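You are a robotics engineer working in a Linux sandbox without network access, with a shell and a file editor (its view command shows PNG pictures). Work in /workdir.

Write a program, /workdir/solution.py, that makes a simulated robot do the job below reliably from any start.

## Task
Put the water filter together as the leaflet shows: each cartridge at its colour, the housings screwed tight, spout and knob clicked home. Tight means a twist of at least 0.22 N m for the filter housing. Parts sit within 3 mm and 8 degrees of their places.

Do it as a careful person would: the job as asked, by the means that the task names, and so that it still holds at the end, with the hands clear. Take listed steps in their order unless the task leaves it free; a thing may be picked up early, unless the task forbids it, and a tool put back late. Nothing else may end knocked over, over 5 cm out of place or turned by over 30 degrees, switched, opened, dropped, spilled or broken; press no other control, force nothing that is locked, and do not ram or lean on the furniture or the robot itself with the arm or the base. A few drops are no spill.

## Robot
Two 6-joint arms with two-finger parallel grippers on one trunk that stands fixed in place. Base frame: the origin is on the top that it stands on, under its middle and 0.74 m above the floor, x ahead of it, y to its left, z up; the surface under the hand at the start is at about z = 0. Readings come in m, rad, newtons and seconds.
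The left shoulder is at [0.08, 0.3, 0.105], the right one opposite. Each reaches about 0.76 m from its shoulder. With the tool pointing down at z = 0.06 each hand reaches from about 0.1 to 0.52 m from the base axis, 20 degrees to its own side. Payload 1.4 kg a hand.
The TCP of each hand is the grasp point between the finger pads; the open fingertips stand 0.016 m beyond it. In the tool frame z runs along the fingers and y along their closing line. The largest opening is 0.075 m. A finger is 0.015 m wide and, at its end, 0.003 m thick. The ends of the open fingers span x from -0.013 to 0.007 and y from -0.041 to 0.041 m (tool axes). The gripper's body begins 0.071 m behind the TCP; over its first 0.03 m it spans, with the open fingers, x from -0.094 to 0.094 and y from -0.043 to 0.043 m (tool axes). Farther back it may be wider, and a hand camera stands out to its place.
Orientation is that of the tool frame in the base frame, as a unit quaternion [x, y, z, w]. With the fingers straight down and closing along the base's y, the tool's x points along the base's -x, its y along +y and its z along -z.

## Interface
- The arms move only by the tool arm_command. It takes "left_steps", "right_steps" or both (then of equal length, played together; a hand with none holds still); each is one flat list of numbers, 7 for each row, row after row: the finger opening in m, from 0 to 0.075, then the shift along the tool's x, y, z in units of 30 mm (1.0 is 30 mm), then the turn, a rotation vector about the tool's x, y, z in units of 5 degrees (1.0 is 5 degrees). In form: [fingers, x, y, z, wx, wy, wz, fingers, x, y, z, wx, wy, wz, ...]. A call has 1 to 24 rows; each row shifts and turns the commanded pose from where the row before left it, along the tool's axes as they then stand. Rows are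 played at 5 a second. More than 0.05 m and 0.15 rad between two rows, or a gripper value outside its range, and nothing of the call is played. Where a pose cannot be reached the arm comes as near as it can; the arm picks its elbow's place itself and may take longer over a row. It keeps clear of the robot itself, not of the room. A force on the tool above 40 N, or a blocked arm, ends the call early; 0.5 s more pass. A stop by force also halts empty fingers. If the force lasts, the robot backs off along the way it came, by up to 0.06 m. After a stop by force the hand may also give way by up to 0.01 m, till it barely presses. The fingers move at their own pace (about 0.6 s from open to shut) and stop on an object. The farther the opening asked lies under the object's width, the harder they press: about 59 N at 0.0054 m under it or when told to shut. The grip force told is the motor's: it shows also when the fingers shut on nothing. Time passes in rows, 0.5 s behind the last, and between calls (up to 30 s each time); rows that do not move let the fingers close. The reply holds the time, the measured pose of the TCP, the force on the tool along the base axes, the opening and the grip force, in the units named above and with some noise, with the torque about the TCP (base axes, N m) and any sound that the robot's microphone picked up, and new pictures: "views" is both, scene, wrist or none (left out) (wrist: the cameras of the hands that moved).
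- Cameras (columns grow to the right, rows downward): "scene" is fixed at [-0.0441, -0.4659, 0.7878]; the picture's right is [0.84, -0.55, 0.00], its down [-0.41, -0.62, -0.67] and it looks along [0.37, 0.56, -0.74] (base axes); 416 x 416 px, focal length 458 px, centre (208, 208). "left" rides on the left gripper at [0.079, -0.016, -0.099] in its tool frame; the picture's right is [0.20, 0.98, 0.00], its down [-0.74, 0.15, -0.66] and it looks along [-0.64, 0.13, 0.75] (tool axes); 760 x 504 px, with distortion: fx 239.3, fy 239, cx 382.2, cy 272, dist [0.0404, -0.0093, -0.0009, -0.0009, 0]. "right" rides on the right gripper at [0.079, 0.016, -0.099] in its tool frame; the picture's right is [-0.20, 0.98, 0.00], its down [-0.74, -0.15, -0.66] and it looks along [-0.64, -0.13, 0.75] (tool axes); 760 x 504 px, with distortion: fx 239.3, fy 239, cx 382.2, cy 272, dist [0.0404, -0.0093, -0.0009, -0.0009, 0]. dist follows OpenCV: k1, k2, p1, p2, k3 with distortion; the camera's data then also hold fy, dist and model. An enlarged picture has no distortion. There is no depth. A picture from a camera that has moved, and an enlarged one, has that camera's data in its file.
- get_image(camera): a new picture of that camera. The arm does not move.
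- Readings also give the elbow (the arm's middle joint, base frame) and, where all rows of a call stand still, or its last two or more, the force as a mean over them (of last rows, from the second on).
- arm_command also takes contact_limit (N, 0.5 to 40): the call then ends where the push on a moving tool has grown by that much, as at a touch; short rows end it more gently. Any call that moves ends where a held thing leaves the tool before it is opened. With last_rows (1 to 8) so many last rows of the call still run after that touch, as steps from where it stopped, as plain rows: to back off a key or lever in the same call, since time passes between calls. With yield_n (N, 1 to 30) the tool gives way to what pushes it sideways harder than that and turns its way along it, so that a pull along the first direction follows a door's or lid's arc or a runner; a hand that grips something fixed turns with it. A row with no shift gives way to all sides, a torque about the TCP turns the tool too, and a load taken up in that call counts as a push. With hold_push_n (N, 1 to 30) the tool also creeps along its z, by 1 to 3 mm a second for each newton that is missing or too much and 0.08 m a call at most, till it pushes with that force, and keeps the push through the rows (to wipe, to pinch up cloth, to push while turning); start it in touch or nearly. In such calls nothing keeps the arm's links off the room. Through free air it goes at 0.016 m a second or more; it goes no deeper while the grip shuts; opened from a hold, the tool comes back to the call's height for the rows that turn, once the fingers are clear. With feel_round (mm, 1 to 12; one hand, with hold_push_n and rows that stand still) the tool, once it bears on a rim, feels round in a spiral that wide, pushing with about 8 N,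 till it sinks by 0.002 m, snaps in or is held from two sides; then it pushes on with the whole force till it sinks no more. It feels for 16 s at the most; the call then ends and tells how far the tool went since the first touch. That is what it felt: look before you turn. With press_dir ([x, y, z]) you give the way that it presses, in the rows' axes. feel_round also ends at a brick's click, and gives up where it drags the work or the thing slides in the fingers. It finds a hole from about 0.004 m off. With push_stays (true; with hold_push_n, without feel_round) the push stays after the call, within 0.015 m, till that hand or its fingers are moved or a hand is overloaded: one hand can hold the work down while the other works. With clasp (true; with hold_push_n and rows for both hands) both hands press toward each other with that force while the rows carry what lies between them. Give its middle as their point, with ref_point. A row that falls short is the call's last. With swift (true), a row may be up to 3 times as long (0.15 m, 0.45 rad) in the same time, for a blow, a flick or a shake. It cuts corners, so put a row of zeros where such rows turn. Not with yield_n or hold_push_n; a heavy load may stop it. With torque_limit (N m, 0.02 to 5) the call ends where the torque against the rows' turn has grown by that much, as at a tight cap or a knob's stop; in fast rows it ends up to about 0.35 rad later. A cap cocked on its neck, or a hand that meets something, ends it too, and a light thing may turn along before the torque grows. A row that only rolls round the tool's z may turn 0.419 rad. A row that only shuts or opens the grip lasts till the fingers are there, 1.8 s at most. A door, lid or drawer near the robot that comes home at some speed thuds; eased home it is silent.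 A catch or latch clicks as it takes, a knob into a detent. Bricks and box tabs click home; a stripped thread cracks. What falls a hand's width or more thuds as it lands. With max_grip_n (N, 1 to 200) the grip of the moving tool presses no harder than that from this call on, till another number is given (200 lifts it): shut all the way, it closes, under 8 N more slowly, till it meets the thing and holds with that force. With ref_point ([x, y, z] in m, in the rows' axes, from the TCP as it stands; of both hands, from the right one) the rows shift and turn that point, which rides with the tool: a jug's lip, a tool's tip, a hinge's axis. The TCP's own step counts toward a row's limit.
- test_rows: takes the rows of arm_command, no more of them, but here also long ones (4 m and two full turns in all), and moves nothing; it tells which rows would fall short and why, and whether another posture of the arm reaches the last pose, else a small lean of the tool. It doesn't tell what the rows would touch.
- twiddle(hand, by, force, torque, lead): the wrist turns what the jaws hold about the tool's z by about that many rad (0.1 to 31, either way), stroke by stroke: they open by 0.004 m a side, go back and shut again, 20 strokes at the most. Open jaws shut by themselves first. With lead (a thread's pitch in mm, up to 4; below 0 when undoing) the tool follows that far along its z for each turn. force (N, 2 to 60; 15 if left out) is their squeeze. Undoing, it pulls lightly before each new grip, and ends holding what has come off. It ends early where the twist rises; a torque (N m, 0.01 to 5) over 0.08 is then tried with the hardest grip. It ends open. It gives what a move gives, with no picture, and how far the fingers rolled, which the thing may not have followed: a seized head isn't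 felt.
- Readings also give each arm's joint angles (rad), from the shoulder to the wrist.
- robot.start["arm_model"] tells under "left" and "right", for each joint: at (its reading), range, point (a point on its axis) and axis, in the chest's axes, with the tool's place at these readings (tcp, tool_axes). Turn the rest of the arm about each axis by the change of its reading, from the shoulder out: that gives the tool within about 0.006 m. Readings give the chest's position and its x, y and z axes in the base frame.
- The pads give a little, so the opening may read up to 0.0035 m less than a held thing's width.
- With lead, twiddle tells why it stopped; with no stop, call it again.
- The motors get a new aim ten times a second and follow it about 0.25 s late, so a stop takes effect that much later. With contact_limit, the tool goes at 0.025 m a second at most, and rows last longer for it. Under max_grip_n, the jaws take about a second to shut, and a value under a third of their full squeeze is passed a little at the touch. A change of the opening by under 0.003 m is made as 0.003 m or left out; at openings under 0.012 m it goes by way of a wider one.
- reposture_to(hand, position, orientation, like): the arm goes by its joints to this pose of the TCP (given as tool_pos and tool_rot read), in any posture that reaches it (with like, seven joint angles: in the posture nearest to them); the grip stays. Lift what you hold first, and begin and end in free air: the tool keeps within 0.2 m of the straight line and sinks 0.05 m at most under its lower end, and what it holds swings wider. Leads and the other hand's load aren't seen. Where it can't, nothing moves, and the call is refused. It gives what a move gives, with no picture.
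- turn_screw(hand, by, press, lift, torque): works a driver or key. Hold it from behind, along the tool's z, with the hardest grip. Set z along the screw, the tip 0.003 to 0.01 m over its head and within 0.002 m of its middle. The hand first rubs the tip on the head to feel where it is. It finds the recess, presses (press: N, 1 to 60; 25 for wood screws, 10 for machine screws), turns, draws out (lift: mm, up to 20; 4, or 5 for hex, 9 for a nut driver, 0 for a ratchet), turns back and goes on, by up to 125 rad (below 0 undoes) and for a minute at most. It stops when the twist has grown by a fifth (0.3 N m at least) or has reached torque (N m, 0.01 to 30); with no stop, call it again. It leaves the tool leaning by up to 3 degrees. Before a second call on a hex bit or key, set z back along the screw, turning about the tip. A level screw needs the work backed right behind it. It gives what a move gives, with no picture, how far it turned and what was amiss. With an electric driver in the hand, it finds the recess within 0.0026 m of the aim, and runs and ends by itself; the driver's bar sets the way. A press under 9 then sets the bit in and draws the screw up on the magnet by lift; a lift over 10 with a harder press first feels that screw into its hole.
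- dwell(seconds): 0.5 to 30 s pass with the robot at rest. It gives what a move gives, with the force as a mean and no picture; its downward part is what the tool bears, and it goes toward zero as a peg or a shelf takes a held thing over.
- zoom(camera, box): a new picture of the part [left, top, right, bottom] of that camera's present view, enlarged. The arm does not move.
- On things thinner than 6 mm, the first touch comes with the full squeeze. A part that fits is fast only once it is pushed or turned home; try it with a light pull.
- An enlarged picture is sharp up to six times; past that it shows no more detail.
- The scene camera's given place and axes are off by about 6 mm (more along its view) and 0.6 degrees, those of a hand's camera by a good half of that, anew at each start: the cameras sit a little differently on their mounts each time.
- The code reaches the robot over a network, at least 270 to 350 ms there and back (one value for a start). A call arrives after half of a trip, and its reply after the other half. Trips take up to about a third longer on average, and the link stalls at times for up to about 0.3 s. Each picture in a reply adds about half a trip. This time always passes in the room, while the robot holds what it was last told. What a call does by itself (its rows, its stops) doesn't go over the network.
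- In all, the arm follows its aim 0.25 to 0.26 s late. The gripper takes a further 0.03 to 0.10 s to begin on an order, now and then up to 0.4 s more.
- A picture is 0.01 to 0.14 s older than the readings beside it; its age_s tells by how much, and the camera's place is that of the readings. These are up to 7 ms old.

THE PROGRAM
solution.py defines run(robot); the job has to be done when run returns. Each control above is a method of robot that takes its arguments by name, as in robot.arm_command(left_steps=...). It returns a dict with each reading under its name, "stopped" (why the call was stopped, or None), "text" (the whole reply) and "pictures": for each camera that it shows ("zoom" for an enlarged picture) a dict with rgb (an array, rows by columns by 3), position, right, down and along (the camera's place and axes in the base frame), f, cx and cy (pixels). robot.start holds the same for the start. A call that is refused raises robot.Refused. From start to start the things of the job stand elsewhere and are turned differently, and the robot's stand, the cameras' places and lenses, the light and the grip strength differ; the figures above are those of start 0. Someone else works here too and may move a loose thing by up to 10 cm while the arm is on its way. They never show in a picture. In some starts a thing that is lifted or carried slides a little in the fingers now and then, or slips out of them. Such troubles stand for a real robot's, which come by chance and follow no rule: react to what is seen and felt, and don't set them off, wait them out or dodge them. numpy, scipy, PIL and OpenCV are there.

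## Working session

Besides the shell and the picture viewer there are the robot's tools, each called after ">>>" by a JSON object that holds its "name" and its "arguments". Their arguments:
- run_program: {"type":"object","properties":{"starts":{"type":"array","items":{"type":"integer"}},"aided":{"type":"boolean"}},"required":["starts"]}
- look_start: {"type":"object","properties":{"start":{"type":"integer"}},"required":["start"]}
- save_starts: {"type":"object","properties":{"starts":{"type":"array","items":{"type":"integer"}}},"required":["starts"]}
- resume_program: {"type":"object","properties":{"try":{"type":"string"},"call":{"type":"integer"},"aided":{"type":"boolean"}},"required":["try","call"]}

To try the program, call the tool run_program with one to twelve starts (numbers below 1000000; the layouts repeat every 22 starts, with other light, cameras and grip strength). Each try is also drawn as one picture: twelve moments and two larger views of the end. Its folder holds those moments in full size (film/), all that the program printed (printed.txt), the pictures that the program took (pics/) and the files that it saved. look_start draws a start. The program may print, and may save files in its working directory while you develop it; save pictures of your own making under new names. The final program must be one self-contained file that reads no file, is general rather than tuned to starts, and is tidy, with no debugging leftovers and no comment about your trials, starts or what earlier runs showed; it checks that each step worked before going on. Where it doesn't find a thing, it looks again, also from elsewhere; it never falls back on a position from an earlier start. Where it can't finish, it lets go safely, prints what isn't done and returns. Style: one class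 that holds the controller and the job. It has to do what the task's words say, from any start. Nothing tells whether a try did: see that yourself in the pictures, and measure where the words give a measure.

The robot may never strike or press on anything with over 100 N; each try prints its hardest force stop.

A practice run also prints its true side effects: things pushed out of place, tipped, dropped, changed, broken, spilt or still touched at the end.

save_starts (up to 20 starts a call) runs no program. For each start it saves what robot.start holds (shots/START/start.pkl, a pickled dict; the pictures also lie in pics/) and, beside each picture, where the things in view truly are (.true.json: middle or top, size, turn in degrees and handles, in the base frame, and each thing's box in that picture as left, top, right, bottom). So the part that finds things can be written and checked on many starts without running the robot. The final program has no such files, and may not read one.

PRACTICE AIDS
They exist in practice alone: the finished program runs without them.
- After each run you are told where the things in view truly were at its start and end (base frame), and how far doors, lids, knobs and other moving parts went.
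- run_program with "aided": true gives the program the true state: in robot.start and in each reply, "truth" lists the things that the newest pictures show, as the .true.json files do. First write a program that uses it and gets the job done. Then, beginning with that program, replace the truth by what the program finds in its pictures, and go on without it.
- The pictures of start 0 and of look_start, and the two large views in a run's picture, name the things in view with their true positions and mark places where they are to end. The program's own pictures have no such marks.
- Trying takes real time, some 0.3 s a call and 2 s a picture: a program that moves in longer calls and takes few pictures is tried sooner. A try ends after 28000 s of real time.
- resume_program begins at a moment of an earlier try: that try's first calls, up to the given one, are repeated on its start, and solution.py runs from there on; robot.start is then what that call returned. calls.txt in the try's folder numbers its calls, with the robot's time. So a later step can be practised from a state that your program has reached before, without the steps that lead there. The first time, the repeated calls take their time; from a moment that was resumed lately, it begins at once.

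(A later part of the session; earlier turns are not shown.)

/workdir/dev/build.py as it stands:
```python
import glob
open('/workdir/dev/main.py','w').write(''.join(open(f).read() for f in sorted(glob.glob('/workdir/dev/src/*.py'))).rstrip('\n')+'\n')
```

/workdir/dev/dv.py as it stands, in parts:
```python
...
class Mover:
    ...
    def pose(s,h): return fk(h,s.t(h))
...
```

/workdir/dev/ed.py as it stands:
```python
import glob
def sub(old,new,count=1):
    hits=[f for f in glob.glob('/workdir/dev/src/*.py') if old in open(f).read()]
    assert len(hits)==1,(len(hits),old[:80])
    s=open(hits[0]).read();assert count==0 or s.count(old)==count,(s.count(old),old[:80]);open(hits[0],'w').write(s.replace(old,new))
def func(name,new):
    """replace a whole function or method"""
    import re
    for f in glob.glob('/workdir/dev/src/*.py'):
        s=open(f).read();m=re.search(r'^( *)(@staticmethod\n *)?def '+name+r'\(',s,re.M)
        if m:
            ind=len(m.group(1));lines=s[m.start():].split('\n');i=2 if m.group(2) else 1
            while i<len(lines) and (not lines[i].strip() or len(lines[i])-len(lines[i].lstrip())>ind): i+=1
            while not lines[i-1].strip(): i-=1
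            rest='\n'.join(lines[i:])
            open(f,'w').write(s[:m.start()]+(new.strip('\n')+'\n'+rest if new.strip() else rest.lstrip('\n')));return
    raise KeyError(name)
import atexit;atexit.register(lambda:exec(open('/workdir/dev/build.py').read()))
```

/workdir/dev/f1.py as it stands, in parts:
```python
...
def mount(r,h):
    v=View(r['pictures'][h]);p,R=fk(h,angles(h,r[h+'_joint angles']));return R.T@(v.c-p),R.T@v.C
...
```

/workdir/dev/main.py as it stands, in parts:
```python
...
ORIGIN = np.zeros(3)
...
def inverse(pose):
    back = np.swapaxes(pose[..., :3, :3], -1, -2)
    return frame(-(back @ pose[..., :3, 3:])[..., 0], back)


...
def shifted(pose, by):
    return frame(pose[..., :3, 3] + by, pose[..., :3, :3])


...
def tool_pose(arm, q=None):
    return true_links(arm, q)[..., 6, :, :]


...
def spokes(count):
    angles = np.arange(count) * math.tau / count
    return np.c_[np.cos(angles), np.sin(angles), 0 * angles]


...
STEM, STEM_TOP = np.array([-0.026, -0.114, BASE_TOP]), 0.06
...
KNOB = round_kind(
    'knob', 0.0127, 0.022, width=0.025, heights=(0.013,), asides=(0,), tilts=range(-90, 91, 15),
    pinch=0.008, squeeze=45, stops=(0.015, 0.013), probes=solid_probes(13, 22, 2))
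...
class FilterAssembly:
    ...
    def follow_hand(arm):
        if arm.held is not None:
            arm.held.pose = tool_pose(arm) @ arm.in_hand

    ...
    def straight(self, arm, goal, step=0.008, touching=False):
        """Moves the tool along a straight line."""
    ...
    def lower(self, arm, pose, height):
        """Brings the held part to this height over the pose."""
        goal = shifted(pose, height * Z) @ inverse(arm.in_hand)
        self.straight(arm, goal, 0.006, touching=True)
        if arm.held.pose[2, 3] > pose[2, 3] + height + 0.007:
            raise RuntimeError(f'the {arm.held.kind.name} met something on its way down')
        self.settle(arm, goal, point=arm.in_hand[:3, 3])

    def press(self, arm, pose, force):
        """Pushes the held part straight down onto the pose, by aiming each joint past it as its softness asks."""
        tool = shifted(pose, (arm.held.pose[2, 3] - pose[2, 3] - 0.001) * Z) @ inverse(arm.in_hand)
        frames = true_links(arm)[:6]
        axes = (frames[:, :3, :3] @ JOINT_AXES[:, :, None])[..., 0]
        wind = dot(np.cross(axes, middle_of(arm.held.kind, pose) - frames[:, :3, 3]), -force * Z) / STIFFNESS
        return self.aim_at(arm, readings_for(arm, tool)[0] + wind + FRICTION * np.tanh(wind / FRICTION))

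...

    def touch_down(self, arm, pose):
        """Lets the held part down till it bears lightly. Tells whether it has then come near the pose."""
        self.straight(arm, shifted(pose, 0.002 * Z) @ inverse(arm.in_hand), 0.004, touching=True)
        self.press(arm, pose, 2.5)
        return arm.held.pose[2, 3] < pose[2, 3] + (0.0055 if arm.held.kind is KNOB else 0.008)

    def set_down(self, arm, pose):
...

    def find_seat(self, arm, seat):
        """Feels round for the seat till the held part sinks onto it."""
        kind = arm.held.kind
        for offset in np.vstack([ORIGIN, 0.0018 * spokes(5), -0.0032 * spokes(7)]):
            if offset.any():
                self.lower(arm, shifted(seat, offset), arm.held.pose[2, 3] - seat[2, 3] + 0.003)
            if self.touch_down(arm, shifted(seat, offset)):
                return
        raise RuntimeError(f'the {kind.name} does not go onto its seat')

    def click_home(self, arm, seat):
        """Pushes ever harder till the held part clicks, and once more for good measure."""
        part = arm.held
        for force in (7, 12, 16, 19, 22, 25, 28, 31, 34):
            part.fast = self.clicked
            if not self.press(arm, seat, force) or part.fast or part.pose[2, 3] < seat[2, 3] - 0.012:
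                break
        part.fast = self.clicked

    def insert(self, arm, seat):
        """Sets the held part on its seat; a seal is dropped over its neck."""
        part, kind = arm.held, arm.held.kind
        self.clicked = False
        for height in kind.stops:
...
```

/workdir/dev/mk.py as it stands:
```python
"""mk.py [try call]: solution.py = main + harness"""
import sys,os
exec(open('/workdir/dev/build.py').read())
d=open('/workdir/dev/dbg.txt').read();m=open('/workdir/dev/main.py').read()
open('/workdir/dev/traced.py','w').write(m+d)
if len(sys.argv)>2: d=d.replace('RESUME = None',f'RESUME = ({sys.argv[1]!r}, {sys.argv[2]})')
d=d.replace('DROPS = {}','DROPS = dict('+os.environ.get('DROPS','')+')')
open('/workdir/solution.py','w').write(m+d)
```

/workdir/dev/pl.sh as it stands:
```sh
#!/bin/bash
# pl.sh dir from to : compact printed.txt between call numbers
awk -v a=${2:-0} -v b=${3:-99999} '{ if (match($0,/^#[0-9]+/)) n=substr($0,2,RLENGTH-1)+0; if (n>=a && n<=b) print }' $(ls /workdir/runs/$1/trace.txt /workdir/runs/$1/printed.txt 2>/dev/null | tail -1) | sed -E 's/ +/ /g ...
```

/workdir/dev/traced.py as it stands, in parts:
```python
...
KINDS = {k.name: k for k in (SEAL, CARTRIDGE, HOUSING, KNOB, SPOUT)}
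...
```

```bash
cd /workdir/dev; N=400 ./pl.sh 044_start28 733 860 | cut -c1-170 | head -90; for d in ../runs/04[34]*; do echo "== $d"; awk '/=== step 10/{f=1} f' $d/trace.txt | grep -E "take chrome|inspect|press 2.5|CLICK|Setback" | head -12 | sed -E 's/ +/ /g' | cut -c1-190; done 2>&1 | head -100
```

```text
#733 1740s === step 9 teal knob try 1
#734 1740s take teal knob [133.3 -53.8 10. ] ax [-0. 0. 1000.] right tilt 30 at [-2.7 -1.6 20.4]
#739 1759s look r 45 0.88 
 teal knob n1 30 0.71 1.00/1.00 [134. -52.4 9.6] ax [0. -0. 1000.] moved [0.7 1.4 -0.4] ERR [0. 1.6 -0.4] tilt 0.0/0
#745 1770s shut 24.9 40.5
#747 1772s look r 53 0.87 
 inspect H0 [33, 25, 19] 0.96 of 26 [133.6 -53.8 37.2] ax [2. 14. 1000.] moved [-0.9 -0.5 0.1] ERR [-0.4 0.4 -0.8] tilt 0.8/1
#750 1783s look r 176 0.96 
 inspect H0 [23, 15, 9] 0.81 of 26 [-25.9 -115. 97.6] ax [9. 16. 1000.] moved [0.1 0.4 -0.5] ERR [-0.8 0.2 -0.4] tilt 1.1/0
#751 1787s lower 15.0 [-26.1 -114.1 63.3] ax [-0. 2. 1000.]
#752 1787s look r 171 0.91 
 inspect H0 [29, 15, 11] 0.85 of 26 [-26.5 -115.7 64.4] ax [-10. -2. 1000.] moved [-0.4 -0.7 0.8] ERR [-0.6 -0.7 0.4] tilt 0.6/1
#758 1797s lower 13.0 [-26. -114.4 61.8] ax [3. 1. 1000.]
#760 1800s press 2.5 [-25.6 -116.1 59.9] ax [-2. 1. 1000.] [-2.3, -3.7, 3.2] 
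#766 1808s lower 13.9 [-25. -114.6 62.6] ax [2. 3. 1000.]
#768 1812s press 2.5 [-24.3 -113.2 61. ] ax [-5. -7. 1000.] [-3.1, -1.5, 2.3] 
#772 1817s lower 15.0 [-26.3 -112.1 63.9] ax [-1. 5. 1000.]
#774 1820s press 2.5 [-25. -112.8 61.2] ax [-11. -8. 1000.] [-1.8, -3.9, 2.6] 
#776 1823s lower 15.2 [-26.8 -112.7 64.3] ax [-2. -1. 1000.]
#778 1826s press 2.5 [-24.6 -111.6 61.2] ax [-17. -12. 1000.] [-1.6, -2.4, 3.3] 
#784 1834s lower 15.2 [-27.6 -114.4 64.3] ax [-2. -2. 1000.]
#786 1838s press 2.5 [-27.1 -115. 58. ] ax [-7. -3. 1000.] [-1.2, -1.5, 4.7] 
#788 1840s lower 12.0 [-25.4 -114.8 60.9] ax [-2. -3. 1000.]
#790 1844s press 2.5 [-27.5 -115.9 58.8] ax [5. 2. 1000.] [-0.3, 0.2, 2.8] 
#791 1845s lower 12.8 [-30.3 -113.1 61.6] ax [-6. 0. 1000.]
#793 1848s press 2.5 [-28. -115.2 56.9] ax [-12. 0. 1000.] [-3.0, -2.4, 2.8] 
#797 1853s lower 10.9 [-28. -116.4 60.1] ax [-0. -1. 1000.]
#799 1856s press 2.5 [-26.5 -115.6 56.9] ax [-7. -6. 1000.] [-1.1, -2.4, 3.9] 
#805 1864s lower 10.9 [-26.3 -116.2 60.3] ax [1. -5. 1000.]
#807 1867s press 2.5 [-26.3 -115.6 57.7] ax [2. -8. 1000.] [-2.2, -2.5, 3.9] 
#813 1875s lower 11.7 [-27. -116. 59.7] ax [13. 2. 1000.]
#815 1878s press 2.5 [-26.2 -115.3 58.2] ax [7. -6. 1000.] [-1.0, -1.1, 6.8] 
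#821 1886s lower 12.2 [-27.3 -115.9 60.4] ax [14. 11. 1000.]
#823 1889s press 2.5 [-26.4 -115.2 59.2] ax [4. 3. 1000.] [-3.0, -5.4, 3.4] 
#829 1897s lower 13.2 [-27.3 -116.2 61. ] ax [8. 19. 1000.]
#831 1900s press 2.5 [-26.5 -115.3 59.9] ax [-4. 8. 1000.] [-2.7, -4.5, 4.4] 
#836 1907s lower 13.9 [-28.5 -111.4 62.9] ax [-2. 2. 1000.]
#838 1910s press 2.5 [-26.5 -110.8 61.2] ax [-13. -4. 1000.] [-1.4, -3.4, 3.2] 
Setback: the knob does not go onto its seat.
#838 1910s === recover
#840 1912s look r 174 0.93 
 inspect H0 [31, 24, 17] 0.96 of 26 [-27.7 -112.1 73.1] ax [-9. 7. 1000.] moved [0.1 0.1 -0.5] ERR [-1.8 0. 0.1] tilt 0.6/1
#840 1912s TEST DROP (0.6028789252850181, 0.0369)
 #841 heard: thud
#841 1923s LOST teal knob [83.1 -304.8 62.6] ax [3. 0. 1000.]
Setback: the knob slipped out of the fingers.
#841 1923s === recover
#842 1925s === step 9 teal knob try 4
#843 1925s TRUTH flow knob [74. -207. 21.] 0 175.0
#845 1930s look r 207 0.87 
 teal knob n2 74 0.88 2.00/2.00 [74.8 -204.1 9.4] ax [-52. -75. 996.] moved [0.3 0.2 -0.7] ERR [0.2 2.1 -0.7] tilt 5.2/0
 teal knob n2 62 0.74 1.93/1.93 [63. -203.9 22.3] ax [990. -123. -67.] moved [0.1 -0.2 -1.2] ERR [-0.1 1.8 0.5] tilt 93.8/0
 teal knob n2 2 0.02 -1.78/1.78 UNSOUND [-24.6 -113.7 49.8] ax [58. -3. 998.] moved [2.1 0.3 0.8] ERR [-97.9 93.3 39.8] tilt 3.3/0
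#845 1930s take teal knob [74.2 -204.9 10. ] ax [0. -0. 1000.] right tilt 0 at [0.3 1. 21. ]
#847 1937s look r 86 0.9 
 teal knob n1 38 0.93 1.00/1.00 [74.5 -206.5 9.5] ax [-8. 1. 1000.] moved [0.2 -1.5 -0.5] ERR [0.4 0.6 -0.5] tilt 0.5/0
#851 1946s shut 24.4 40.9
#853 1948s look r 84 0.89 
 inspect H0 [29, 21, 15] 1.00 of 21 [75.3 -206.3 38.1] ax [-12. 4. 1000.] moved [-0.3 0.1 0.6] ERR [0.2 -0.3 -0.9] tilt 0.7/0
#856 1961s look r 75 0.91 
 inspect H0 [30, 22, 17] 1.00 of 21 [-25.9 -118.1 96.7] ax [5. 11. 1000.] moved [0.1 -0.5 -0.4] ERR [-0.9 0. 0.7] tilt 0.7/0
#859 1968s lower 15.0 [-26.8 -113.5 64.1] ax [-2. -1. 1000.]
#860 1968s look r 51 0.77 
 inspect H0 [22, 14, 9] 0.95 of 21 [-26.7 -115. 63.1] ax [-6. -2. 1000.] moved [0. -0.3 -0.6] ERR [-0.8 -0.1 -0.9] tilt 0.4/1
== ../runs/043_start10
#760 1664s take chrome spout [ 150.8 -159.3 12.2] ax [-12. -66. 998.] right tilt 40 at [ 0.5 -0. 112.2]
 inspect H0 [54, 46, 43] share 0.81 of 67 [ 150.1 -160.4 38.8] ax [ 18. -62. 998.] moved [0.9 0.5 1.1] yaw -90.3/-89.0 ERR [ 0.4 0.8 -0.1] tilt 3.7/4
 inspect H0 [58, 51, 45] share 0.79 of 68 [ 20.7 -139.2 75.6] ax [ 4. 11. 1000.] moved [-0.2 0.3 -0. ] yaw -89.4/-89.0 ERR [1.3 2.7 0.9] tilt 0.7/0
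 inspect H0 [72, 64, 50] share 0.90 of 68 [ 19.6 -137.8 67.9] ax [ -1. -1. 1000.] moved [-0. 0. -0.1] yaw -89.7/-90.0 ERR [1.7 2.1 1.9] tilt 0.1/1
#785 1731s press 2.5 [ 20.3 -137.6 47.8] ax [ 0. 4. 1000.] [0.9, 0.0, 2.1] 
#795 1750s take chrome spout [ 20.3 -137.2 47.3] ax [ 3. -2. 1000.] right tilt 40 at [ 0.5 -0. 112.2]
#812 1788s press 19 [ 18.7 -140.2 39.4] ax [ 2. 10. 1000.] [1.7, 0.8, 22.2] CLICK
#813 1789s press 22 [ 18.7 -140.5 35.3] ax [ 5. 11. 1000.] [0.3, 0.3, 24.0] CLICK
== ../runs/043_start15
#708 1526s take chrome spout [ 151.5 -159.7 11.3] ax [-10. -68. 998.] right tilt 40 at [ 0.5 -0. 112.2]
 inspect H0 [52, 48, 41] share 0.76 of 68 [ 148.4 -158.6 36. ] ax [ 23. -61. 998.] moved [0.2 0.3 0.5] yaw -90.1/-90.0 ERR [ 0.2 1.6 -0.9] tilt 3.8/4
 inspect H0 [69, 61, 60] share 0.88 of 68 [ 18.5 -139.3 75.5] ax [ -3. 4. 1000.] moved [-0.3 -0.3 0.2] yaw -89.3/-90.0 ERR [-0.4 2.1 0.7] tilt 0.3/0
 inspect H0 [67, 61, 53] share 0.88 of 68 [ 20.5 -139. 68.6] ax [ -2. 1. 1000.] moved [-0.1 -0.3 0.1] yaw -90.1/-91.0 ERR [0.3 1.1 0.7] tilt 0.1/0
#734 1599s press 2.5 [ 19.4 -137.2 47.5] ax [ 5. 2. 1000.] [-0.3, -0.2, 3.3] 
#745 1632s take chrome spout [ 20.9 -136.9 44.9] ax [ 2. 14. 1000.] right tilt 40 at [ 0.5 -0. 112.2]
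#761 1672s press 19 [ 17. -138.8 37. ] ax [ 15. 12. 1000.] [-0.4, 0.5, 20.2] CLICK
#762 1673s press 22 [ 17.6 -139.3 36.3] ax [ 11. 13. 1000.] [0.8, 1.3, 26.4] CLICK
== ../runs/043_start16
#695 1551s take chrome spout [ 151.4 -159.5 11.9] ax [ -6. -65. 998.] left tilt 20 at [ 0.3 0. 87.2]
 inspect H0 [36, 30, 26] share 0.80 of 54 [ 151.7 -164.4 75.8] ax [-53. -24. 998.] moved [ 0.1 0.2 -0.4] yaw -90.3/-89.0 ERR [-3.6 -2.3 -0.1] tilt 3.3/3
 inspect H0 [35, 29, 24] share 0.79 of 53 [ 19.3 -137.5 77.4] ax [ 3. -18. 1000.] moved [ 0.1 -0. 0.2] yaw -90.1/-89.0 ERR [-3.6 -0.9 1.9] tilt 1.0/1
 inspect H0 [46, 39, 33] share 0.85 of 54 [ 20.2 -137.5 66.8] ax [ 7. 1. 1000.] moved [0.1 0.4 0.1] yaw -90.0/-89.0 ERR [-3.3 -0.4 2.9] tilt 0.4/1
#717 1604s press 2.5 [ 18. -136.6 49.8] ax [ 7. -4. 1000.] [-2.2, 1.1, 2.3] 
#727 1624s take chrome spout [ 17.6 -138.2 48.3] ax [ 14. 0. 1000.] left tilt 20 at [ 0.3 0. 87.2]
#743 1658s press 16 [ 17.6 -137.2 44.1] ax [ 8. -7. 1000.] [-1.3, -1.6, 17.9] CLICK
#744 1659s press 19 [ 16.7 -136. 42.5] ax [ 11. -9. 1000.] [0.4, -1.7, 20.8] CLICK
== ../runs/043_start17
== ../runs/043_start18
#722 1648s take chrome spout [ 150. -159.6 12.8] ax [ -0. -80. 997.] right tilt 40 at [ 0.5 -0. 112.2]
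 inspect H0 [49, 42, 40] share 0.78 of 69 [ 148.2 -161.5 37.8] ax [ 17. -50. 999.] moved [ 0.4 -0.3 0.4] yaw -89.6/-89.0 ERR [ 1.8 -0.4 1.2] tilt 3.1/3
 inspect H0 [59, 51, 42] share 0.86 of 69 [ 19.7 -137.7 74.7] ax [ 6. 6. 1000.] moved [-0.3 -0. -0. ] yaw -89.9/-90.0 ERR [ 2.2 -0.2 1.9] tilt 0.5/0
 inspect H0 [70, 60, 55] share 0.91 of 69 [ 19.7 -138.4 67.4] ax [ 0. 0. 1000.] moved [-0. -0. 0.] yaw -89.9/-90.0 ERR [ 1.7 -0.3 2.4] tilt 0.0/0
#748 1716s press 2.5 [ 20.7 -139.4 47.8] ax [ -2. 6. 1000.] [2.4, 1.4, 6.5] 
#758 1740s take chrome spout [ 19.5 -138.2 47.3] ax [ 2. -2. 1000.] left tilt 20 at [ 0.3 0. 87.2]
#775 1780s press 16 [ 16.6 -137.5 44.2] ax [ 6. -4. 1000.] [-0.5, -0.7, 16.7] CLICK
#776 1782s press 19 [ 15.9 -137.2 42.5] ax [ 7. -6. 1000.] [0.2, -1.2, 20.4] CLICK
== ../runs/043_start19
#734 1638s take chrome spout [ 151.1 -158.9 11.2] ax [ -7. -71. 998.] right tilt 20 at [ -0.3 0. 102.2]
 inspect H0 [45, 37, 36] share 0.74 of 66 [ 149.7 -158.8 39. ] ax [ 22. -74. 997.] moved [-0.1 1. 0.3] yaw -88.5/-89.0 ERR [ 1.2 0.4 -1.4] tilt 4.4/4
 inspect H0 [63, 63, 57] share 0.91 of 66 [ 20.4 -137.3 79.4] ax [ -6. 5. 1000.] moved [ 0.2 0.4 -0.2] yaw -88.0/-91.0 ERR [3. 1.1 1.6] tilt 0.4/1
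 inspect H0 [57, 53, 45] share 0.86 of 66 [ 21.2 -138.6 68.1] ax [ 4. 5. 1000.] moved [ 0.2 0.2 -0. ] yaw -90.4/-93.0 ERR [3.4 1.8 2.2] tilt 0.4/0
#750 1684s press 2.5 [ 19.8 -138.4 48.5] ax [ 7. 4. 1000.] [1.3, -0.4, 2.9] 
#760 1705s take chrome spout [ 19.8 -137.6 49. ] ax [ 1. -13. 1000.] right tilt 20 at [ -0.3 0. 102.2]
#773 1733s press 22 [ 16.5 -141. 41.2] ax [ 16. 10. 1000.] [-0.7, -0.5, 22.4] CLICK
#774 1735s press 25 [ 16.3 -141.1 38.2] ax [ 14. 8. 1000.] [-0.1, 1.2, 25.5] CLICK
== ../runs/044_start23
#954 2444s take chrome spout [ 149.8 -158.6 12.3] ax [ 1. -75. 997.] right tilt 40 at [ 0.5 -0. 112.2]
 inspect H0 [36, 28, 22] share 0.67 of 69 [ 148.8 -158.1 39.9] ax [ 18. -70. 997.] moved [0.3 1.1 0.5] yaw -90.1/-91.0 ERR [ 1.2 2.5 -1.4] tilt 4.1/4
 inspect H0 [67, 59, 56] share 0.87 of 68 [ 20.6 -141.4 102.4] ax [ -1. 20. 1000.] moved [0. 0.4 0. ] yaw -90.2/-91.0 ERR [1.5 2.3 1. ] tilt 1.2/1
 inspect H0 [72, 65, 60] share 0.88 of 69 [ 20.5 -137.4 67.2] ax [ -6. 4. 1000.] moved [ 0.1 0.6 -0.4] yaw -89.4/-91.0 ERR [1.4 3.8 1.3] tilt 0.4/0
#974 2495s press 2.5 [ 19.3 -137. 47.8] ax [ 5. -2. 1000.] [-0.1, 0.1, 1.4] 
#984 2516s take chrome spout [ 19.8 -137.6 47.8] ax [ 2. -5. 1000.] right tilt 40 at [ 0.5 -0. 112.2]
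#1001 2553s press 19 [ 14.6 -141.6 40. ] ax [ 18. 21. 1000.] [0.1, 0.0, 20.4] CLICK
#1002 2554s press 22 [ 14.9 -142.2 38.7] ax [ 19. 21. 1000.] [0.9, -0.2, 25.6] CLICK
== ../runs/044_start24
#809 1935s take chrome spout [ 151. -158.8 11.6] ax [ -1. -75. 997.] right tilt 20 at [ -0.3 0. 102.2]
 inspect H0 [25, 15, 12] share 0.61 of 66 [ 148.3 -159.4 37.8] ax [ 28. -65. 998.] moved [0.3 0.3 1.5] yaw -90.9/-91.0 ERR [ 1. 0.5 -2.2] tilt 4.0/4
 inspect H0 [64, 57, 53] share 0.86 of 65 [ 20.1 -141.6 99.6] ax [ 4. 15. 1000.] moved [ 0.1 0. -0. ] yaw -90.2/-91.0 ERR [2.3 0.6 0. ] tilt 0.9/1
 inspect H0 [70, 63, 57] share 0.92 of 65 [ 20.7 -138.6 68.2] ax [ -1. 8. 1000.] moved [ 0.2 -0. 0.4] yaw -90.4/-90.0 ERR [1.5 1.1 0.4] tilt 0.5/0
#835 1986s press 2.5 [ 19.3 -138.4 47.2] ax [ 6. 4. 1000.] [0.2, 0.8, 4.3] 
#845 2008s take chrome spout [ 20.2 -137.4 47.6] ax [ 0. -9. 1000.] left tilt 20 at [ 0.3 0. 87.2]
#857 2039s press 16 [ 18.3 -136.6 44. ] ax [ -0. -9. 1000.] [-1.6, -0.7, 16.8] CLICK
#858 2040s press 19 [ 17. -135.3 41.8] ax [ 4. -14. 1000.] [0.1, -1.5, 21.7] CLICK
== ../runs/044_start26
#763 1974s take chrome spout [ 150.3 -160. 12.1] ax [ -4. -59. 998.] right tilt 40 at [ 0.5 -0. 112.2]
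 inspect H0 [45, 37, 32] share 0.74 of 70 [ 149.2 -159.5 38.8] ax [ 26. -57. 998.] moved [ 0.6 0.5 -0.2] yaw -91.2/-90.0 ERR [0.7 2. 1. ] tilt 3.6/4
 inspect H0 [43, 35, 33] share 0.81 of 70 [ 22.6 -139.9 100. ] ax [ -5. 1. 1000.] moved [-0.1 0.3 -0.4] yaw -89.9/-90.0 ERR [1.2 1.2 1. ] tilt 0.3/1
 inspect H0 [68, 61, 56] share 0.94 of 70 [ 20.4 -138.8 66.9] ax [ -4. 9. 1000.] moved [ 0. 0.2 -0. ] yaw -89.9/-90.0 ERR [1.2 1.8 1.2] tilt 0.5/1
#790 2038s press 2.5 [ 20.6 -138. 47.7] ax [ -2. 3. 1000.] [1.9, 2.0, 4.4] 
#800 2059s take chrome spout [ 20.4 -137.4 45.8] ax [ 4. 11. 1000.] left tilt 20 at [ 0.3 0. 87.2]
#816 2095s press 19 [ 17.4 -136.9 41. ] ax [ 4. -5. 1000.] [-0.2, -0.4, 20.1] CLICK
#817 2096s press 22 [ 16.7 -136.5 40. ] ax [ 6. -8. 1000.] [0.9, -1.2, 25.0] CLICK
== ../runs/044_start28
#873 1987s take chrome spout [ 150.4 -159.1 11.6] ax [ -5. -71. 998.] right tilt 40 at [ 0.5 -0. 112.2]
 inspect H0 [46, 38, 35] share 0.71 of 69 [ 147.4 -159.3 38.6] ax [ 33. -64. 997.] moved [ 0. -0.1 0.5] yaw -90.9/-91.0 ERR [0.5 1.7 0.6] tilt 4.1/4
 inspect H0 [66, 60, 56] share 0.87 of 69 [ 20.2 -138.5 102. ] ax [ -3. 3. 1000.] moved [-0. -0.1 0.1] yaw -89.9/-90.0 ERR [0.1 1.8 1.1] tilt 0.2/0
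 inspect H0 [73, 67, 62] share 0.90 of 68 [ 21.2 -139.2 68.1] ax [ -6. 7. 1000.] moved [ 0. -0.1 0.2] yaw -90.4/-90.0 ERR [0.5 1.3 1.3] tilt 0.5/0
#896 2048s press 2.5 [ 20.1 -138.9 48.4] ax [ 2. 3. 1000.] [-0.1, 0.8, 3.7] 
#906 2073s take chrome spout [ 19.6 -137.6 47.4] ax [ 12. -7. 1000.] right tilt 40 at [ 0.5 -0. 112.2]
#919 2109s press 19 [ 16.9 -142.1 38.4] ax [ 16. 20. 1000.] [0.1, 0.4, 20.7] CLICK
#920 2111s press 22 [ 17.6 -141.9 38. ] ax [ 11. 20. 1000.] [0.4, 0.3, 26.9] CLICK
== ../runs/044_start33
#960 2289s take chrome spout [ 150.7 -159.9 12.2] ax [ -7. -63. 998.] right tilt 40 at [ 0.5 -0. 112.2]
 inspect H0 [48, 45, 41] share 0.72 of 71 [ 146.3 -158.2 38.8] ax [ 17. -70. 997.] moved [0.4 1.2 0.5] yaw -91.5/-90.0 ERR [-1.1 2.4 0.5] tilt 4.1/4
 inspect H0 [61, 56, 57] share 0.84 of 70 [ 16.5 -139.5 99.3] ax [ 8. 12. 1000.] moved [ 0.1 0.6 -0.5] yaw -89.7/-88.0 ERR [-0.7 3.4 1.6] tilt 0.8/1
 inspect H0 [62, 57, 49] share 0.86 of 70 [ 18.7 -138.6 65.4] ax [ 7. 10. 1000.] moved [ 0. 0.5 -0.3] yaw -89.9/-88.0 ERR [-0.7 3.2 1.6] tilt 0.7/0
#994 2365s press 2.5 [ 17.4 -140. 61.3] ax [ 2. -5. 1000.] [-2.7, -2.1, 2.1] 
#1002 2376s press 2.5 [ 19.4 -137.3 47.6] ax [ 6. -3. 1000.] [1.2, 2.2, 2.3] 
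#1012 2398s take chrome spout [ 20. -136.8 45.9] ax [ 4. 4. 1000.] left tilt 20 at [ 0.3 0. 87.2]
#1030 2438s press 16 [ 16.8 -139.9 43. ] ax [ 5. 1. 1000.] [0.7, -0.7, 19.8] CLICK
#1031 2440s press 19 [ 15.8 -138.5 40.7] ax [ 8. -2. 1000.] [0.2, -0.2, 21.5] CLICK
== ../runs/044_start39
```

```bash
cd /workdir/dev; cat > e.py <<'E'
from ed import *
func('touch_down','''    def touch_down(self, arm, pose):
        """Lets the held part down till it bears lightly. Gives its height over the pose."""
        self.straight(arm, shifted(pose, 0.002 * Z) @ inverse(arm.in_hand), 0.004, touching=True)
        self.press(arm, pose, 2.5)
        return arm.held.pose[2, 3] - pose[2, 3]
''')
func('find_seat','''    def find_seat(self, arm, seat):
        """Feels round for the seat till the held part sinks onto it.

        The knob needs a push for that. It is too small to be ranged well by eye, so where it bears on the
        stem's top, the height at which it does so tells how far along the line of sight it truly is.
        """
        part, height = arm.held, None
        for offset in np.vstack([ORIGIN, ORIGIN, 0.0018 * spokes(5), -0.0032 * spokes(7)]):
            aside, first = shifted(seat, offset), height is None
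            if not first:
                self.lower(arm, aside, max(part.pose[2, 3] - seat[2, 3] + 0.003, part.kind.stops[-1]))
            height = self.touch_down(arm, aside)
            if part.kind is KNOB:
                self.press(arm, aside, 7)
            if part.pose[2, 3] < seat[2, 3] + (0.0055 if part.kind is KNOB else 0.008):
                return
            if part.kind is KNOB and first:
                sight = arm.in_hand[:3, 3] - arm.mount[:3, 3]
                rise = STEM_TOP + 0.0007 - seat[2, 3] - height
                arm.in_hand = shifted(arm.in_hand, sight * rise / (tool_pose(arm)[2, :3] @ sight))
                self.follow_hand(arm)
        raise RuntimeError(f'the {part.kind.name} does not go onto its seat')
''')
sub("for force in (7, 12, 16,","for force in (12, 16,")
E
python e.py; python - <<'E'
s=open('/workdir/dev/dbg.txt').read()
s=s.replace("""            p.kind = KINDS[p.kind.name]
""","""            p.kind = KINDS[p.kind.name]
        for a in s.arms:
            vars(a).setdefault('told_mounts', [])
""",1)
open('/workdir/dev/dbg.txt','w').write(s)
E
ls ../runs/043_start10/state6* ../runs/044_start28/state7*; python mk.py 043_start10 641
```

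```text
../runs/043_start10/state641.pkl
../runs/043_start10/state642.pkl
../runs/043_start10/state69.pkl
../runs/043_start10/state690.pkl
../runs/044_start28/state732.pkl
../runs/044_start28/state733.pkl
```

>>> {"name": "resume_program", "arguments": {"try": "043_start10", "call": 641, "aided": true}}

```text
start 10: the program ran to its end; ended at 1592 s after 97 calls; force stops 0; side effects: none; picture: runs/045_start10/film.png
truly, at the start (base frame, m): housing seal middle [0.415, 0.34, 0.021], turned -90.0 degrees; sediment cartridge middle [0.194, 0.387, 0.055], turned 92.0 degrees; housing seal middle [0.415, 0.248, 0.021], turned -90.0 degrees; carbon cartridge middle [0.311, 0.44, 0.055], turned -108.0 degrees; housing seal middle [0.415, 0.156, 0.021], turned -90.0 degrees; ceramic cartridge middle [0.226, 0.483, 0.055], turned -138.0 degrees; filter housing middle [0.245, -0.08, 0.066], turned -90.0 degrees; filter housing middle [0.251, -0.135, 0.037], turned 111.0 degrees; filter housing middle [0.34, -0.125, 0.066], turned -90.0 degrees; filter spout middle [0.43, -0.048, 0.087], turned -90.0 degrees; flow knob middle [0.484, 0.029, 0.021], turned -72.0 degrees; water filter base middle [0.28, 0.145, 0.046], turned -90.0 degrees; grey filter board middle [0.355, 0.145, 0.014], turned -90.0 degrees
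truly, at the end (base frame, m): housing seal middle [0.278, 0.102, 0.048], turned 152.0 degrees; sediment cartridge middle [0.278, 0.265, 0.107], turned 92.0 degrees; housing seal middle [0.277, 0.266, 0.048], turned -17.0 degrees; carbon cartridge middle [0.278, 0.184, 0.107], turned -165.0 degrees; housing seal middle [0.278, 0.184, 0.048], turned -30.0 degrees; ceramic cartridge middle [0.278, 0.101, 0.107], turned 132.0 degrees; filter housing middle [0.278, 0.266, 0.106], turned -53.0 degrees; filter housing middle [0.278, 0.102, 0.106], turned 4.0 degrees; filter housing middle [0.278, 0.184, 0.106], turned -69.0 degrees; filter spout middle [0.298, -0.022, 0.125], turned -91.0 degrees; flow knob middle [0.252, 0.031, 0.06], turned 4.0 degrees
The filter is put together.
```

```bash
cd /workdir/dev; N=400 ./pl.sh 045_start10 641 700 | cut -c1-170 | head -40
```

```text
#641 1397s === step 8 blue housing try 5
#642 1397s === step 9 teal knob try 1
#643 1397s take teal knob [202.9 -115.2 10. ] ax [0. -0. 1000.] right tilt 30 at [-3. 0.8 20.4]
#647 1414s look r 24 0.86 
 teal knob n1 42 1.00 1.00/1.00 [204. -116.5 9.5] ax [-0. -1. 1000.] moved [1.1 -1.3 -0.5] ERR [-2. 0.5 -0.5] tilt 0.0/0
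#656 1428s shut 24.8 43.0
#658 1430s look r 23 0.96 
 inspect H0 [32, 24, 18] 0.92 of 25 [204.6 -114.9 38. ] ax [-0. 3. 1000.] moved [0.1 -0.1 0.4] ERR [-2.4 2.2 -1. ] tilt 0.2/0
#661 1440s look r 153 0.81 
 inspect H0 [28, 20, 15] 0.85 of 26 [-24.8 -116.7 95. ] ax [4. 15. 1000.] moved [0.3 0.6 -0.8] ERR [0.2 -0.5 -1. ] tilt 0.9/0
#667 1450s lower 15.0 [-25.1 -114.3 62.9] ax [4. 3. 1000.]
#668 1450s look r 144 0.78 
 inspect H0 [27, 19, 14] 0.88 of 26 [-25.5 -113.3 62.3] ax [7. 10. 1000.] moved [0.4 0.1 -0.1] ERR [0.6 0.8 -0.7] tilt 0.7/0
#673 1458s lower 13.0 [-25.2 -114.6 62.1] ax [3. 2. 1000.]
#675 1461s press 2.5 [-26.7 -114. 48.7] ax [2. 4. 1000.] [-0.9, 0.2, 4.2] 
#676 1462s press 7 [-27. -114.5 47.7] ax [4. 5. 1000.] [0.9, 1.2, 12.0] 
 #677 heard: snap
#677 1464s press 12 [-28. -114.4 45.7] ax [5. 8. 1000.] [-0.2, 0.1, 15.4] CLICK
#678 1465s press 16 [-28.4 -115.9 44.4] ax [10. 12. 1000.] [-0.8, -0.5, 19.8] CLICK
#682 1472s look r 168 0.85 
 teal knob n1 42 1.00 1.00/1.00 [-26. -114. 48.5] ax [-1. 1. 1000.] moved [-0. 0. -0.5] ERR [-0. 1. -0.5] tilt 0.1/0
#682 1472s === step 9 teal knob try 2
#683 1472s === step 10 chrome spout try 1
#684 1472s take chrome spout [150.8 -159.3 12.2] ax [-12. -66. 998.] right tilt 40 at [0.5 -0. 112.2]
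#687 1484s look r 97 0.9 
 chrome spout n1 76 0.75 0.90/0.60 [150.7 -159.5 10.5] ax [10. -78. 997.] moved [1.6 -1.2 -1.8] yaw -90.0/-90.0 ERR [-0.5 0.4 -0.1] tilt 4.5/4
#692 1494s shut 7.7 55.2
#694 1497s look r 96 0.89 
 inspect H0 [53, 47, 47] 0.81 of 67 [150.3 -159.3 39.1] ax [21. -73. 997.] moved [0.6 0.5 1.2] yaw -90.2/-91.0 ERR [-0.1 1.1 -1.2] tilt 4.3/4
#696 1503s look r 132 0.92 
 inspect H0 [59, 51, 47] 0.82 of 67 [20.3 -140.6 98. ] ax [7. 17. 1000.] moved [0.1 -0.1 0.4] yaw -90.0/-91.0 ERR [0.9 1.8 0.5] tilt 1.1/1
```

```bash
cd /workdir/dev; N=400 ./pl.sh 044_start23 95 330 | cut -c1-190 | head -150
```

```text
#97 271s lower 0 [-0.3 38.3 65.8] ax [0. -0. 1000.]
#99 276s === step 1 black seal try 2
#102 280s look l 159 0.96 
#110 292s look l 162 0.97 
 black seal n1 27 1.00 0.50/0.50 [-0.9 37.8 44.8] ax [-3. 20. 1000.] moved [-0.9 -0.1 -0.7] ERR [0.1 -0.1 -1.2] tilt 1.2/0
#110 292s === step 1 black seal try 3
#111 292s === step 2 black seal try 1
#112 292s take black seal [134.8 194.4 19. ] ax [0. -0. 1000.] left tilt 10 at [-25. 1.3 14.5]
#114 301s look l 125 0.89 
 black seal n1 46 0.74 0.57/0.66 [134.5 197.5 19.8] ax [1. 2. 1000.] moved [-0.2 3.1 0.8] ERR [-0.5 2.5 0.8] tilt 0.1/0
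#117 309s shut 5.3 16.7
#119 311s look l 125 0.73 
 inspect H0 [51, 43, 37] 1.00 of 38 [132.6 196.7 49.4] ax [1. 2. 1000.] moved [-0.5 -0.9 0.1] ERR [-0.4 1.7 0.4] tilt 0.1/0
#119 311s TEST DROP (0.267150348769684, 0.0173)
#121 325s LOST black seal [0.1 -44.7 119.9] ax [1. 8. 1000.]
Setback: the seal slipped out of the fingers.
#121 325s === recover
#122 327s === step 2 black seal try 3
#123 327s TRUTH housing seal [146. 153. 17.] 10 -91.0
#125 331s look l 105 0.88 
 black seal n2 12 0.52 0.07/0.29 [-36.9 465.4 2.1] ax [-23. -61. 998.] moved [-0.4 2.8 2.1] ERR [-35.9 345.3 -43.9] tilt 3.7/0
 black seal n2 0 0.00 0.00/0.00 UNSOUND [0. 120. 45.5] ax [0. 0. 1000.] moved [0. 0. 0.] ERR [1. -0. -0.5] tilt 0.0/0
#127 338s look l 241 0.87 
 black seal n3 65 0.90 0.50/0.83 [146.3 152.4 13. ] ax [-8. -163. 987.] moved [-3.2 1.6 3. ] ERR [0.3 -0.9 -2. ] tilt 9.4/10
 black seal n3 33 1.00 0.00/0.00 [-0.9 119.9 45.3] ax [-5. 1. 1000.] moved [-0.9 -0.1 -0.2] ERR [0.1 -0.1 -0.7] tilt 0.3/0
#129 346s look l 214 0.98 
 black seal n4 106 0.78 1.10/1.80 [144.4 153.9 13.3] ax [-5. -150. 989.] moved [-5.1 3.1 3.3] ERR [-1.6 0.6 -1.7] tilt 8.6/10
 black seal n4 66 1.00 0.00/0.00 [-0.8 38. 44.8] ax [5. 4. 1000.] moved [-0.8 -0. -0.7] ERR [0.2 -0. -1.2] tilt 0.4/0
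#129 346s take black seal [144.4 153.6 10. ] ax [-0. -0. 1000.] left tilt 0 at [7.4 23.9 14.5]
#131 354s look l 36 0.88 
 black seal n1 29 0.48 0.40/0.94 [145.5 154.1 12.1] ax [-7. -12. 1000.] moved [1.1 0.4 2.1] ERR [-0.5 1. -2.9] tilt 0.8/10
#134 363s shut 8.6 20.0
Setback: the fingers missed the seal.
#134 363s === recover
#136 367s === step 2 black seal try 5
#137 367s take black seal [145.5 154. 10. ] ax [0. 0. 1000.] left tilt 0 at [-21.2 13.4 14.5]
#139 373s look l 49 0.88 
 black seal n1 30 0.50 0.52/0.82 [147.2 155.4 10.7] ax [2. 2. 1000.] moved [1.8 1.4 0.7] ERR [0.2 -0.6 -4.3] tilt 0.2/10
Setback: the fingers met something on their way to the seal.
#141 378s === recover
#142 381s === step 2 black seal try 7
#143 381s take black seal [147.2 155.4 10. ] ax [-0. 0. 1000.] left tilt 0 at [-25. -1. 14.5]
#146 392s look l 147 0.9 
 black seal n1 30 0.50 0.70/0.75 [151.8 152.3 3.6] ax [2. -18. 1000.] moved [4.5 -3.2 -6.4] ERR [4.8 -3.8 -11.4] tilt 1.0/10
#146 392s === step 2 black seal try 8
#147 392s take black seal [151.8 152.3 3.6] ax [2. -18. 1000.] left tilt 0 at [21.2 -13.4 14.5]
#149 397s look l 48 0.49 UNS
 black seal n1 15 0.24 0.63/0.90 UNSOUND [151.7 151.2 3.7] ax [5. -16. 1000.] moved [-0. -1.1 0.1] ERR [4.7 -4.9 -11.3] tilt 1.0/10
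#149 397s LOST black seal [151.8 152.3 3.6] ax [2. -18. 1000.]
Setback: the seal is not where it was.
#149 397s === recover
#149 397s === step 2 black seal try 10
#152 402s look l 162 0.88 
 black seal n2 78 0.81 0.68/1.12 [145.6 156.7 11.2] ax [25. -160. 987.] moved [-0.9 -0.1 1.2] ERR [-1.4 0.4 -3.8] tilt 9.3/10
 black seal n2 63 0.98 -0.05/0.05 UNSOUND [-0.7 38.5 44.9] ax [14. 1. 1000.] moved [-0.7 0.5 -0.6] ERR [0.3 0.5 -1.1] tilt 0.8/0
#154 408s look l 230 0.91 
 black seal n3 106 0.66 1.32/1.89 [146.3 156.9 12.7] ax [66. -201. 978.] moved [-0.1 -0. 2.6] ERR [-0.6 0.5 -2.4] tilt 12.2/10
 black seal n3 95 0.97 -0.10/0.08 UNSOUND [-1.1 38. 44.8] ax [19. 9. 1000.] moved [-1. 0. -0.7] ERR [-0. 0. -1.2] tilt 1.2/0
#154 408s take black seal [146.4 156.5 10. ] ax [-0. 0. 1000.] left tilt 0 at [-22.2 11.6 14.5]
#156 415s look l 56 0.66 
 black seal n1 30 0.51 0.15/0.75 UNSOUND [146.5 157.8 10.4] ax [-2. -4. 1000.] moved [0. 1.3 0.4] ERR [-0.5 1.7 -4.6] tilt 0.3/10
#156 415s LOST black seal [146.4 156.5 10. ] ax [-0. 0. 1000.]
Setback: the seal is not where it was.
#156 415s === recover
#156 415s === step 2 black seal try 12
#159 421s look l 221 0.91 
 black seal n2 55 0.86 0.59/0.82 [146.3 156.3 11.9] ax [-5. -157. 988.] moved [-0.2 2.5 1.9] ERR [-0.7 -0. -3.1] tilt 9.0/10
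 black seal n2 62 0.98 -0.03/0.03 UNSOUND [-0.9 120.9 45.2] ax [13. -11. 1000.] moved [-0.8 0.8 -0.3] ERR [0.2 0.8 -0.8] tilt 1.0/0
#161 427s look l 161 0.9 
 black seal n3 112 0.88 1.25/1.68 [146.3 156.7 14.2] ax [2. -170. 985.] moved [-0.2 2.9 4.1] ERR [-0.7 0.4 -0.9] tilt 9.8/10
 black seal n3 75 0.99 -0.04/0.04 UNSOUND [-1. 120.4 45.2] ax [16. 18. 1000.] moved [-1. 0.4 -0.3] ERR [0. 0.4 -0.8] tilt 1.4/0
#161 427s take black seal [146.3 156.4 10. ] ax [0. 0. 1000.] left tilt 0 at [-25. 1. 14.5]
#164 436s look l 63 0.78 
 black seal n1 27 0.44 0.40/0.79 [147. 154.5 12. ] ax [-0. 6. 1000.] moved [0.7 -1.9 2. ] ERR [0. -1.5 -3. ] tilt 0.3/10
#169 447s shut 5.9 17.3
#171 449s look l 61 0.81 
 inspect H3 [-24, -29, -24, -24] 0.50 of 34 [147.1 175.6 45.9] ax [-2. 77. 997.] moved [-0.5 21.1 3.7] ERR [4.1 19.8 -10.1] tilt 4.4/33
#174 462s look l 175 0.88 
 inspect H0 [-3, -8, -12, -22] 0.35 of 34 [0.7 -42.4 119.7] ax [-15. -3. 1000.] moved [-0.4 0.2 0.4] ERR [18.7 7.6 -7.3] tilt 0.9/34
#180 477s lower 19.0 [0.6 -42.3 83.9] ax [-0. -5. 1000.]
#181 477s look l 166 0.86 
 inspect H0 [-3, -8, -11] 0.42 of 33 [0.4 -41.7 84.4] ax [14. 4. 1000.] moved [0.3 0.6 0.5] ERR [19.4 8.3 -7.6] tilt 0.9/33
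#187 488s lower 3.0 [1.9 -44.7 69.5] ax [-3. 5. 1000.]
#188 488s look l 165 0.87 
 inspect H0 [1, -11, -9, -18] 0.56 of 32 [1.6 -44.3 70.1] ax [-18. 2. 1000.] moved [-0.5 0.4 0.4] ERR [18.6 7.7 -6.9] tilt 1.0/35
#194 502s lower 0 [1.4 -44.6 69.6] ax [-10. 10. 1000.]
#196 507s === step 2 black seal try 13
#199 510s look l 178 0.96 
#203 518s look l 177 0.95 
 black seal n1 13 0.46 0.10/0.43 UNSOUND [-0.9 -43.2 52. ] ax [-7. 1. 1000.] moved [-0.9 0.8 6.5] ERR [5.1 5.8 -5. ] tilt 0.4/22
#205 524s look l 156 0.95 
 black seal n1 18 0.69 -0.25/0.50 UNSOUND [-0.8 -44.2 50.3] ax [21. -8. 1000.] moved [-0.8 -0.2 4.8] ERR [5.2 4.8 -6.7] tilt 1.3/22
#207 531s look l 244 0.94 
 black seal n1 10 0.31 -0.31/0.56 UNSOUND [-0.2 -44.3 44.3] ax [-16. -11. 1000.] moved [-0.2 -0.4 -1.2] ERR [5.8 4.6 -12.7] tilt 1.1/22
#207 531s LOST black seal [0. -44. 45.5] ax [0. 0. 1000.]
#207 531s === step 2 black seal try 14
#210 537s look l 170 0.92 
 black seal n2 4 0.22 0.07/0.26 UNSOUND [-298.3 -254.9 -0.1] ax [1. 1. 1000.] moved [2.2 2.6 -0.1] ERR [-292.3 -205.9 -57.1] tilt 0.1/22
 black seal n2 25 1.00 0.00/0.00 [-1.4 119.8 46.1] ax [-9. 15. 1000.] moved [-1.5 -0.1 0.6] ERR [-0.5 -0.1 0.1] tilt 1.0/0
#212 545s look l 122 0.93 
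 black seal n3 4 0.16 -0.02/0.35 UNSOUND [-298.3 -254.9 -0.1] ax [1. 1. 1000.] moved [2.2 2.6 -0.1] ERR [-292.3 -205.9 -57.1] tilt 0.1/22
 black seal n3 24 0.96 0.00/0.00 [-1.4 119.8 46.1] ax [-10. 8. 1000.] moved [-1.4 -0.1 0.6] ERR [-0.4 -0.1 0.1] tilt 0.7/0
#215 559s look l 91 0.95 
 black seal n4 3 0.19 0.16/0.17 UNSOUND [-211. 210.6 0.4] ax [-24. 3. 1000.] moved [-0.5 0.1 0.4] ERR [-210. 90.6 -45.6] tilt 1.4/0
 black seal n4 50 1.00 -0.01/0.01 UNSOUND [-0.9 119.9 44.4] ax [-6. 49. 999.] moved [-0.9 -0. -1.1] ERR [0.1 -0. -1.6] tilt 2.8/0
#218 569s look l 205 0.95 
 black seal n5 3 0.18 0.10/0.12 UNSOUND [-211. 207.6 0.4] ax [-23. 1. 1000.] moved [-0.5 0.1 0.4] ERR [-210. 87.6 -45.6] tilt 1.3/0
 black seal n5 71 1.00 -0.01/0.01 UNSOUND [-0.9 120.1 45.2] ax [-11. 5. 1000.] moved [-0.9 0.1 -0.3] ERR [0.1 0.1 -0.8] tilt 0.7/0
#220 576s look l 40 0.91 
 black seal n6 3 0.19 0.16/0.17 UNSOUND [-211. 210.7 0.4] ax [-24. 3. 1000.] moved [-0.5 0.2 0.4] ERR [-210. 90.7 -45.6] tilt 1.4/0
 black seal n6 71 1.00 -0.01/0.01 UNSOUND [-0.9 120.1 45.2] ax [-12. 5. 1000.] moved [-0.9 0.1 -0.3] ERR [0.1 0.1 -0.8] tilt 0.7/0
#222 582s look l 18 1.0 
 black seal n7 3 0.19 0.16/0.17 UNSOUND [-211. 210.6 0.4] ax [-24. 3. 1000.] moved [-0.5 0.1 0.4] ERR [-210. 90.6 -45.6] tilt 1.4/0
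 black seal n7 71 1.00 -0.01/0.01 UNSOUND [-0.9 120.1 45.2] ax [-12. 5. 1000.] moved [-0.9 0.1 -0.3] ERR [0.1 0.1 -0.8] tilt 0.7/0
#224 588s look l 0 0.0 UNS
 black seal n8 3 0.19 0.16/0.17 UNSOUND [-211. 210.7 0.4] ax [-24. 4. 1000.] moved [-0.5 0.2 0.4] ERR [-210. 90.7 -45.6] tilt 1.4/0
 black seal n8 71 1.00 -0.01/0.01 UNSOUND [-0.9 120.1 45.2] ax [-12. 5. 1000.] moved [-0.9 0.1 -0.3] ERR [0.1 0.1 -0.8] tilt 0.7/0
 black seal n9 10 0.23 0.01/0.60 UNSOUND [-298.4 -254.6 -0. ] ax [3. 4. 1000.] moved [2.1 2.9 -0. ] ERR [-292.4 -205.6 -57. ] tilt 0.3/22
 black seal n9 103 1.00 -0.20/0.20 UNSOUND [-0.9 120.1 45.3] ax [-10. 8. 1000.] moved [-0.9 0.1 -0.2] ERR [0.1 0.1 -0.7] tilt 0.7/0
#229 611s look r 24 0.96 
 black seal n10 10 0.23 0.01/0.60 UNSOUND [-298.4 -254.6 -0. ] ax [3. 4. 1000.] moved [2.1 2.9 -0. ] ERR [-292.4 -205.6 -57. ] tilt 0.3/22
 black seal n10 103 1.00 -0.20/0.20 UNSOUND [-0.9 120.1 45.3] ax [-10. 8. 1000.] moved [-0.9 0.1 -0.2] ERR [0.1 0.1 -0.7] tilt 0.7/0
#231 619s look r 85 0.88 
 black seal n11 10 0.23 0.01/0.60 UNSOUND [-298.4 -254.6 -0. ] ax [3. 4. 1000.] moved [2.1 2.9 -0. ] ERR [-292.4 -205.6 -57. ] tilt 0.3/22
 black seal n11 123 0.91 -0.46/0.34 UNSOUND [-1.1 37.9 45.8] ax [-14. 32. 999.] moved [-1.1 0. 0.3] ERR [-0.1 0. -0.2] tilt 2.0/0
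#234 634s look r 225 0.93 
 black seal n12 14 0.48 0.32/0.32 [-212.9 -288.2 -0.2] ax [22. 8. 1000.] moved [0.6 -0.7 -0.2] ERR [-206.9 -239.2 -57.2] tilt 1.4/22
 black seal n12 156 0.93 -0.46/0.27 UNSOUND [-1.2 37.8 45.4] ax [-6. 9. 1000.] moved [-1.2 -0.2 -0.1] ERR [-0.2 -0.2 -0.6] tilt 0.6/0
#238 654s look l 0 0.0 UNS
 black seal n13 14 0.48 0.32/0.32 [-212.9 -288.2 -0.2] ax [22. 8. 1000.] moved [0.6 -0.7 -0.2] ERR [-206.9 -239.2 -57.2] tilt 1.4/22
 black seal n13 155 0.93 -0.46/0.27 UNSOUND [-1.2 37.8 45.4] ax [-5. 9. 1000.] moved [-1.2 -0.2 -0.1] ERR [-0.2 -0.2 -0.6] tilt 0.6/0
#242 674s look r 0 0.0 UNS
 black seal n14 14 0.48 0.32/0.32 [-212.9 -288.2 -0.2] ax [22. 8. 1000.] moved [0.6 -0.7 -0.2] ERR [-206.9 -239.2 -57.2] tilt 1.4/22
 black seal n14 153 0.92 -0.46/0.27 UNSOUND [-1.2 37.8 45.4] ax [-4. 8. 1000.] moved [-1.2 -0.2 -0.1] ERR [-0.2 -0.2 -0.6] tilt 0.5/0
#245 688s look r 0 0.0 UNS
 black seal n15 14 0.48 0.32/0.32 [-212.9 -288.2 -0.2] ax [22. 8. 1000.] moved [0.6 -0.7 -0.2] ERR [-206.9 -239.2 -57.2] tilt 1.4/22
 black seal n15 155 0.93 -0.46/0.27 UNSOUND [-1.2 37.8 45.4] ax [-5. 9. 1000.] moved [-1.2 -0.2 -0.1] ERR [-0.2 -0.2 -0.6] tilt 0.6/0
#248 701s look r 0 0.0 UNS
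 black seal n16 14 0.48 0.32/0.32 [-212.9 -288.2 -0.2] ax [22. 8. 1000.] moved [0.6 -0.7 -0.2] ERR [-206.9 -239.2 -57.2] tilt 1.4/22
 black seal n16 156 0.93 -0.46/0.27 UNSOUND [-1.2 37.8 45.4] ax [-5. 9. 1000.] moved [-1.2 -0.2 -0.1] ERR [-0.2 -0.2 -0.6] tilt 0.6/0
#250 709s look r 0 0.0 UNS
 black seal n17 14 0.48 0.32/0.32 [-212.9 -288.2 -0.2] ax [22. 8. 1000.] moved [0.6 -0.7 -0.2] ERR [-206.9 -239.2 -57.2] tilt 1.4/22
 black seal n17 155 0.93 -0.46/0.27 UNSOUND [-1.2 37.8 45.4] ax [-4. 8. 1000.] moved [-1.2 -0.2 -0.1] ERR [-0.2 -0.2 -0.6] tilt 0.5/0
#252 718s look r 5 0.5 UNS
 black seal n18 14 0.48 0.32/0.32 [-212.9 -288.2 -0.2] ax [22. 8. 1000.] moved [0.6 -0.7 -0.2] ERR [-206.9 -239.2 -57.2] tilt 1.4/22
 black seal n18 155 0.93 -0.46/0.27 UNSOUND [-1.2 37.8 45.4] ax [-5. 9. 1000.] moved [-1.2 -0.2 -0.1] ERR [-0.2 -0.2 -0.6] tilt 0.6/0
#255 730s look r 81 0.82 
 black seal n19 14 0.48 0.32/0.32 [-212.9 -288.2 -0.2] ax [22. 8. 1000.] moved [0.6 -0.7 -0.2] ERR [-206.9 -239.2 -57.2] tilt 1.4/22
 black seal n19 166 0.89 -0.45/0.27 UNSOUND [-0.9 37.7 45.2] ax [6. -4. 1000.] moved [-0.9 -0.3 -0.3] ERR [0.1 -0.3 -0.8] tilt 0.4/0
#259 747s look l 0 0.0 UNS
```

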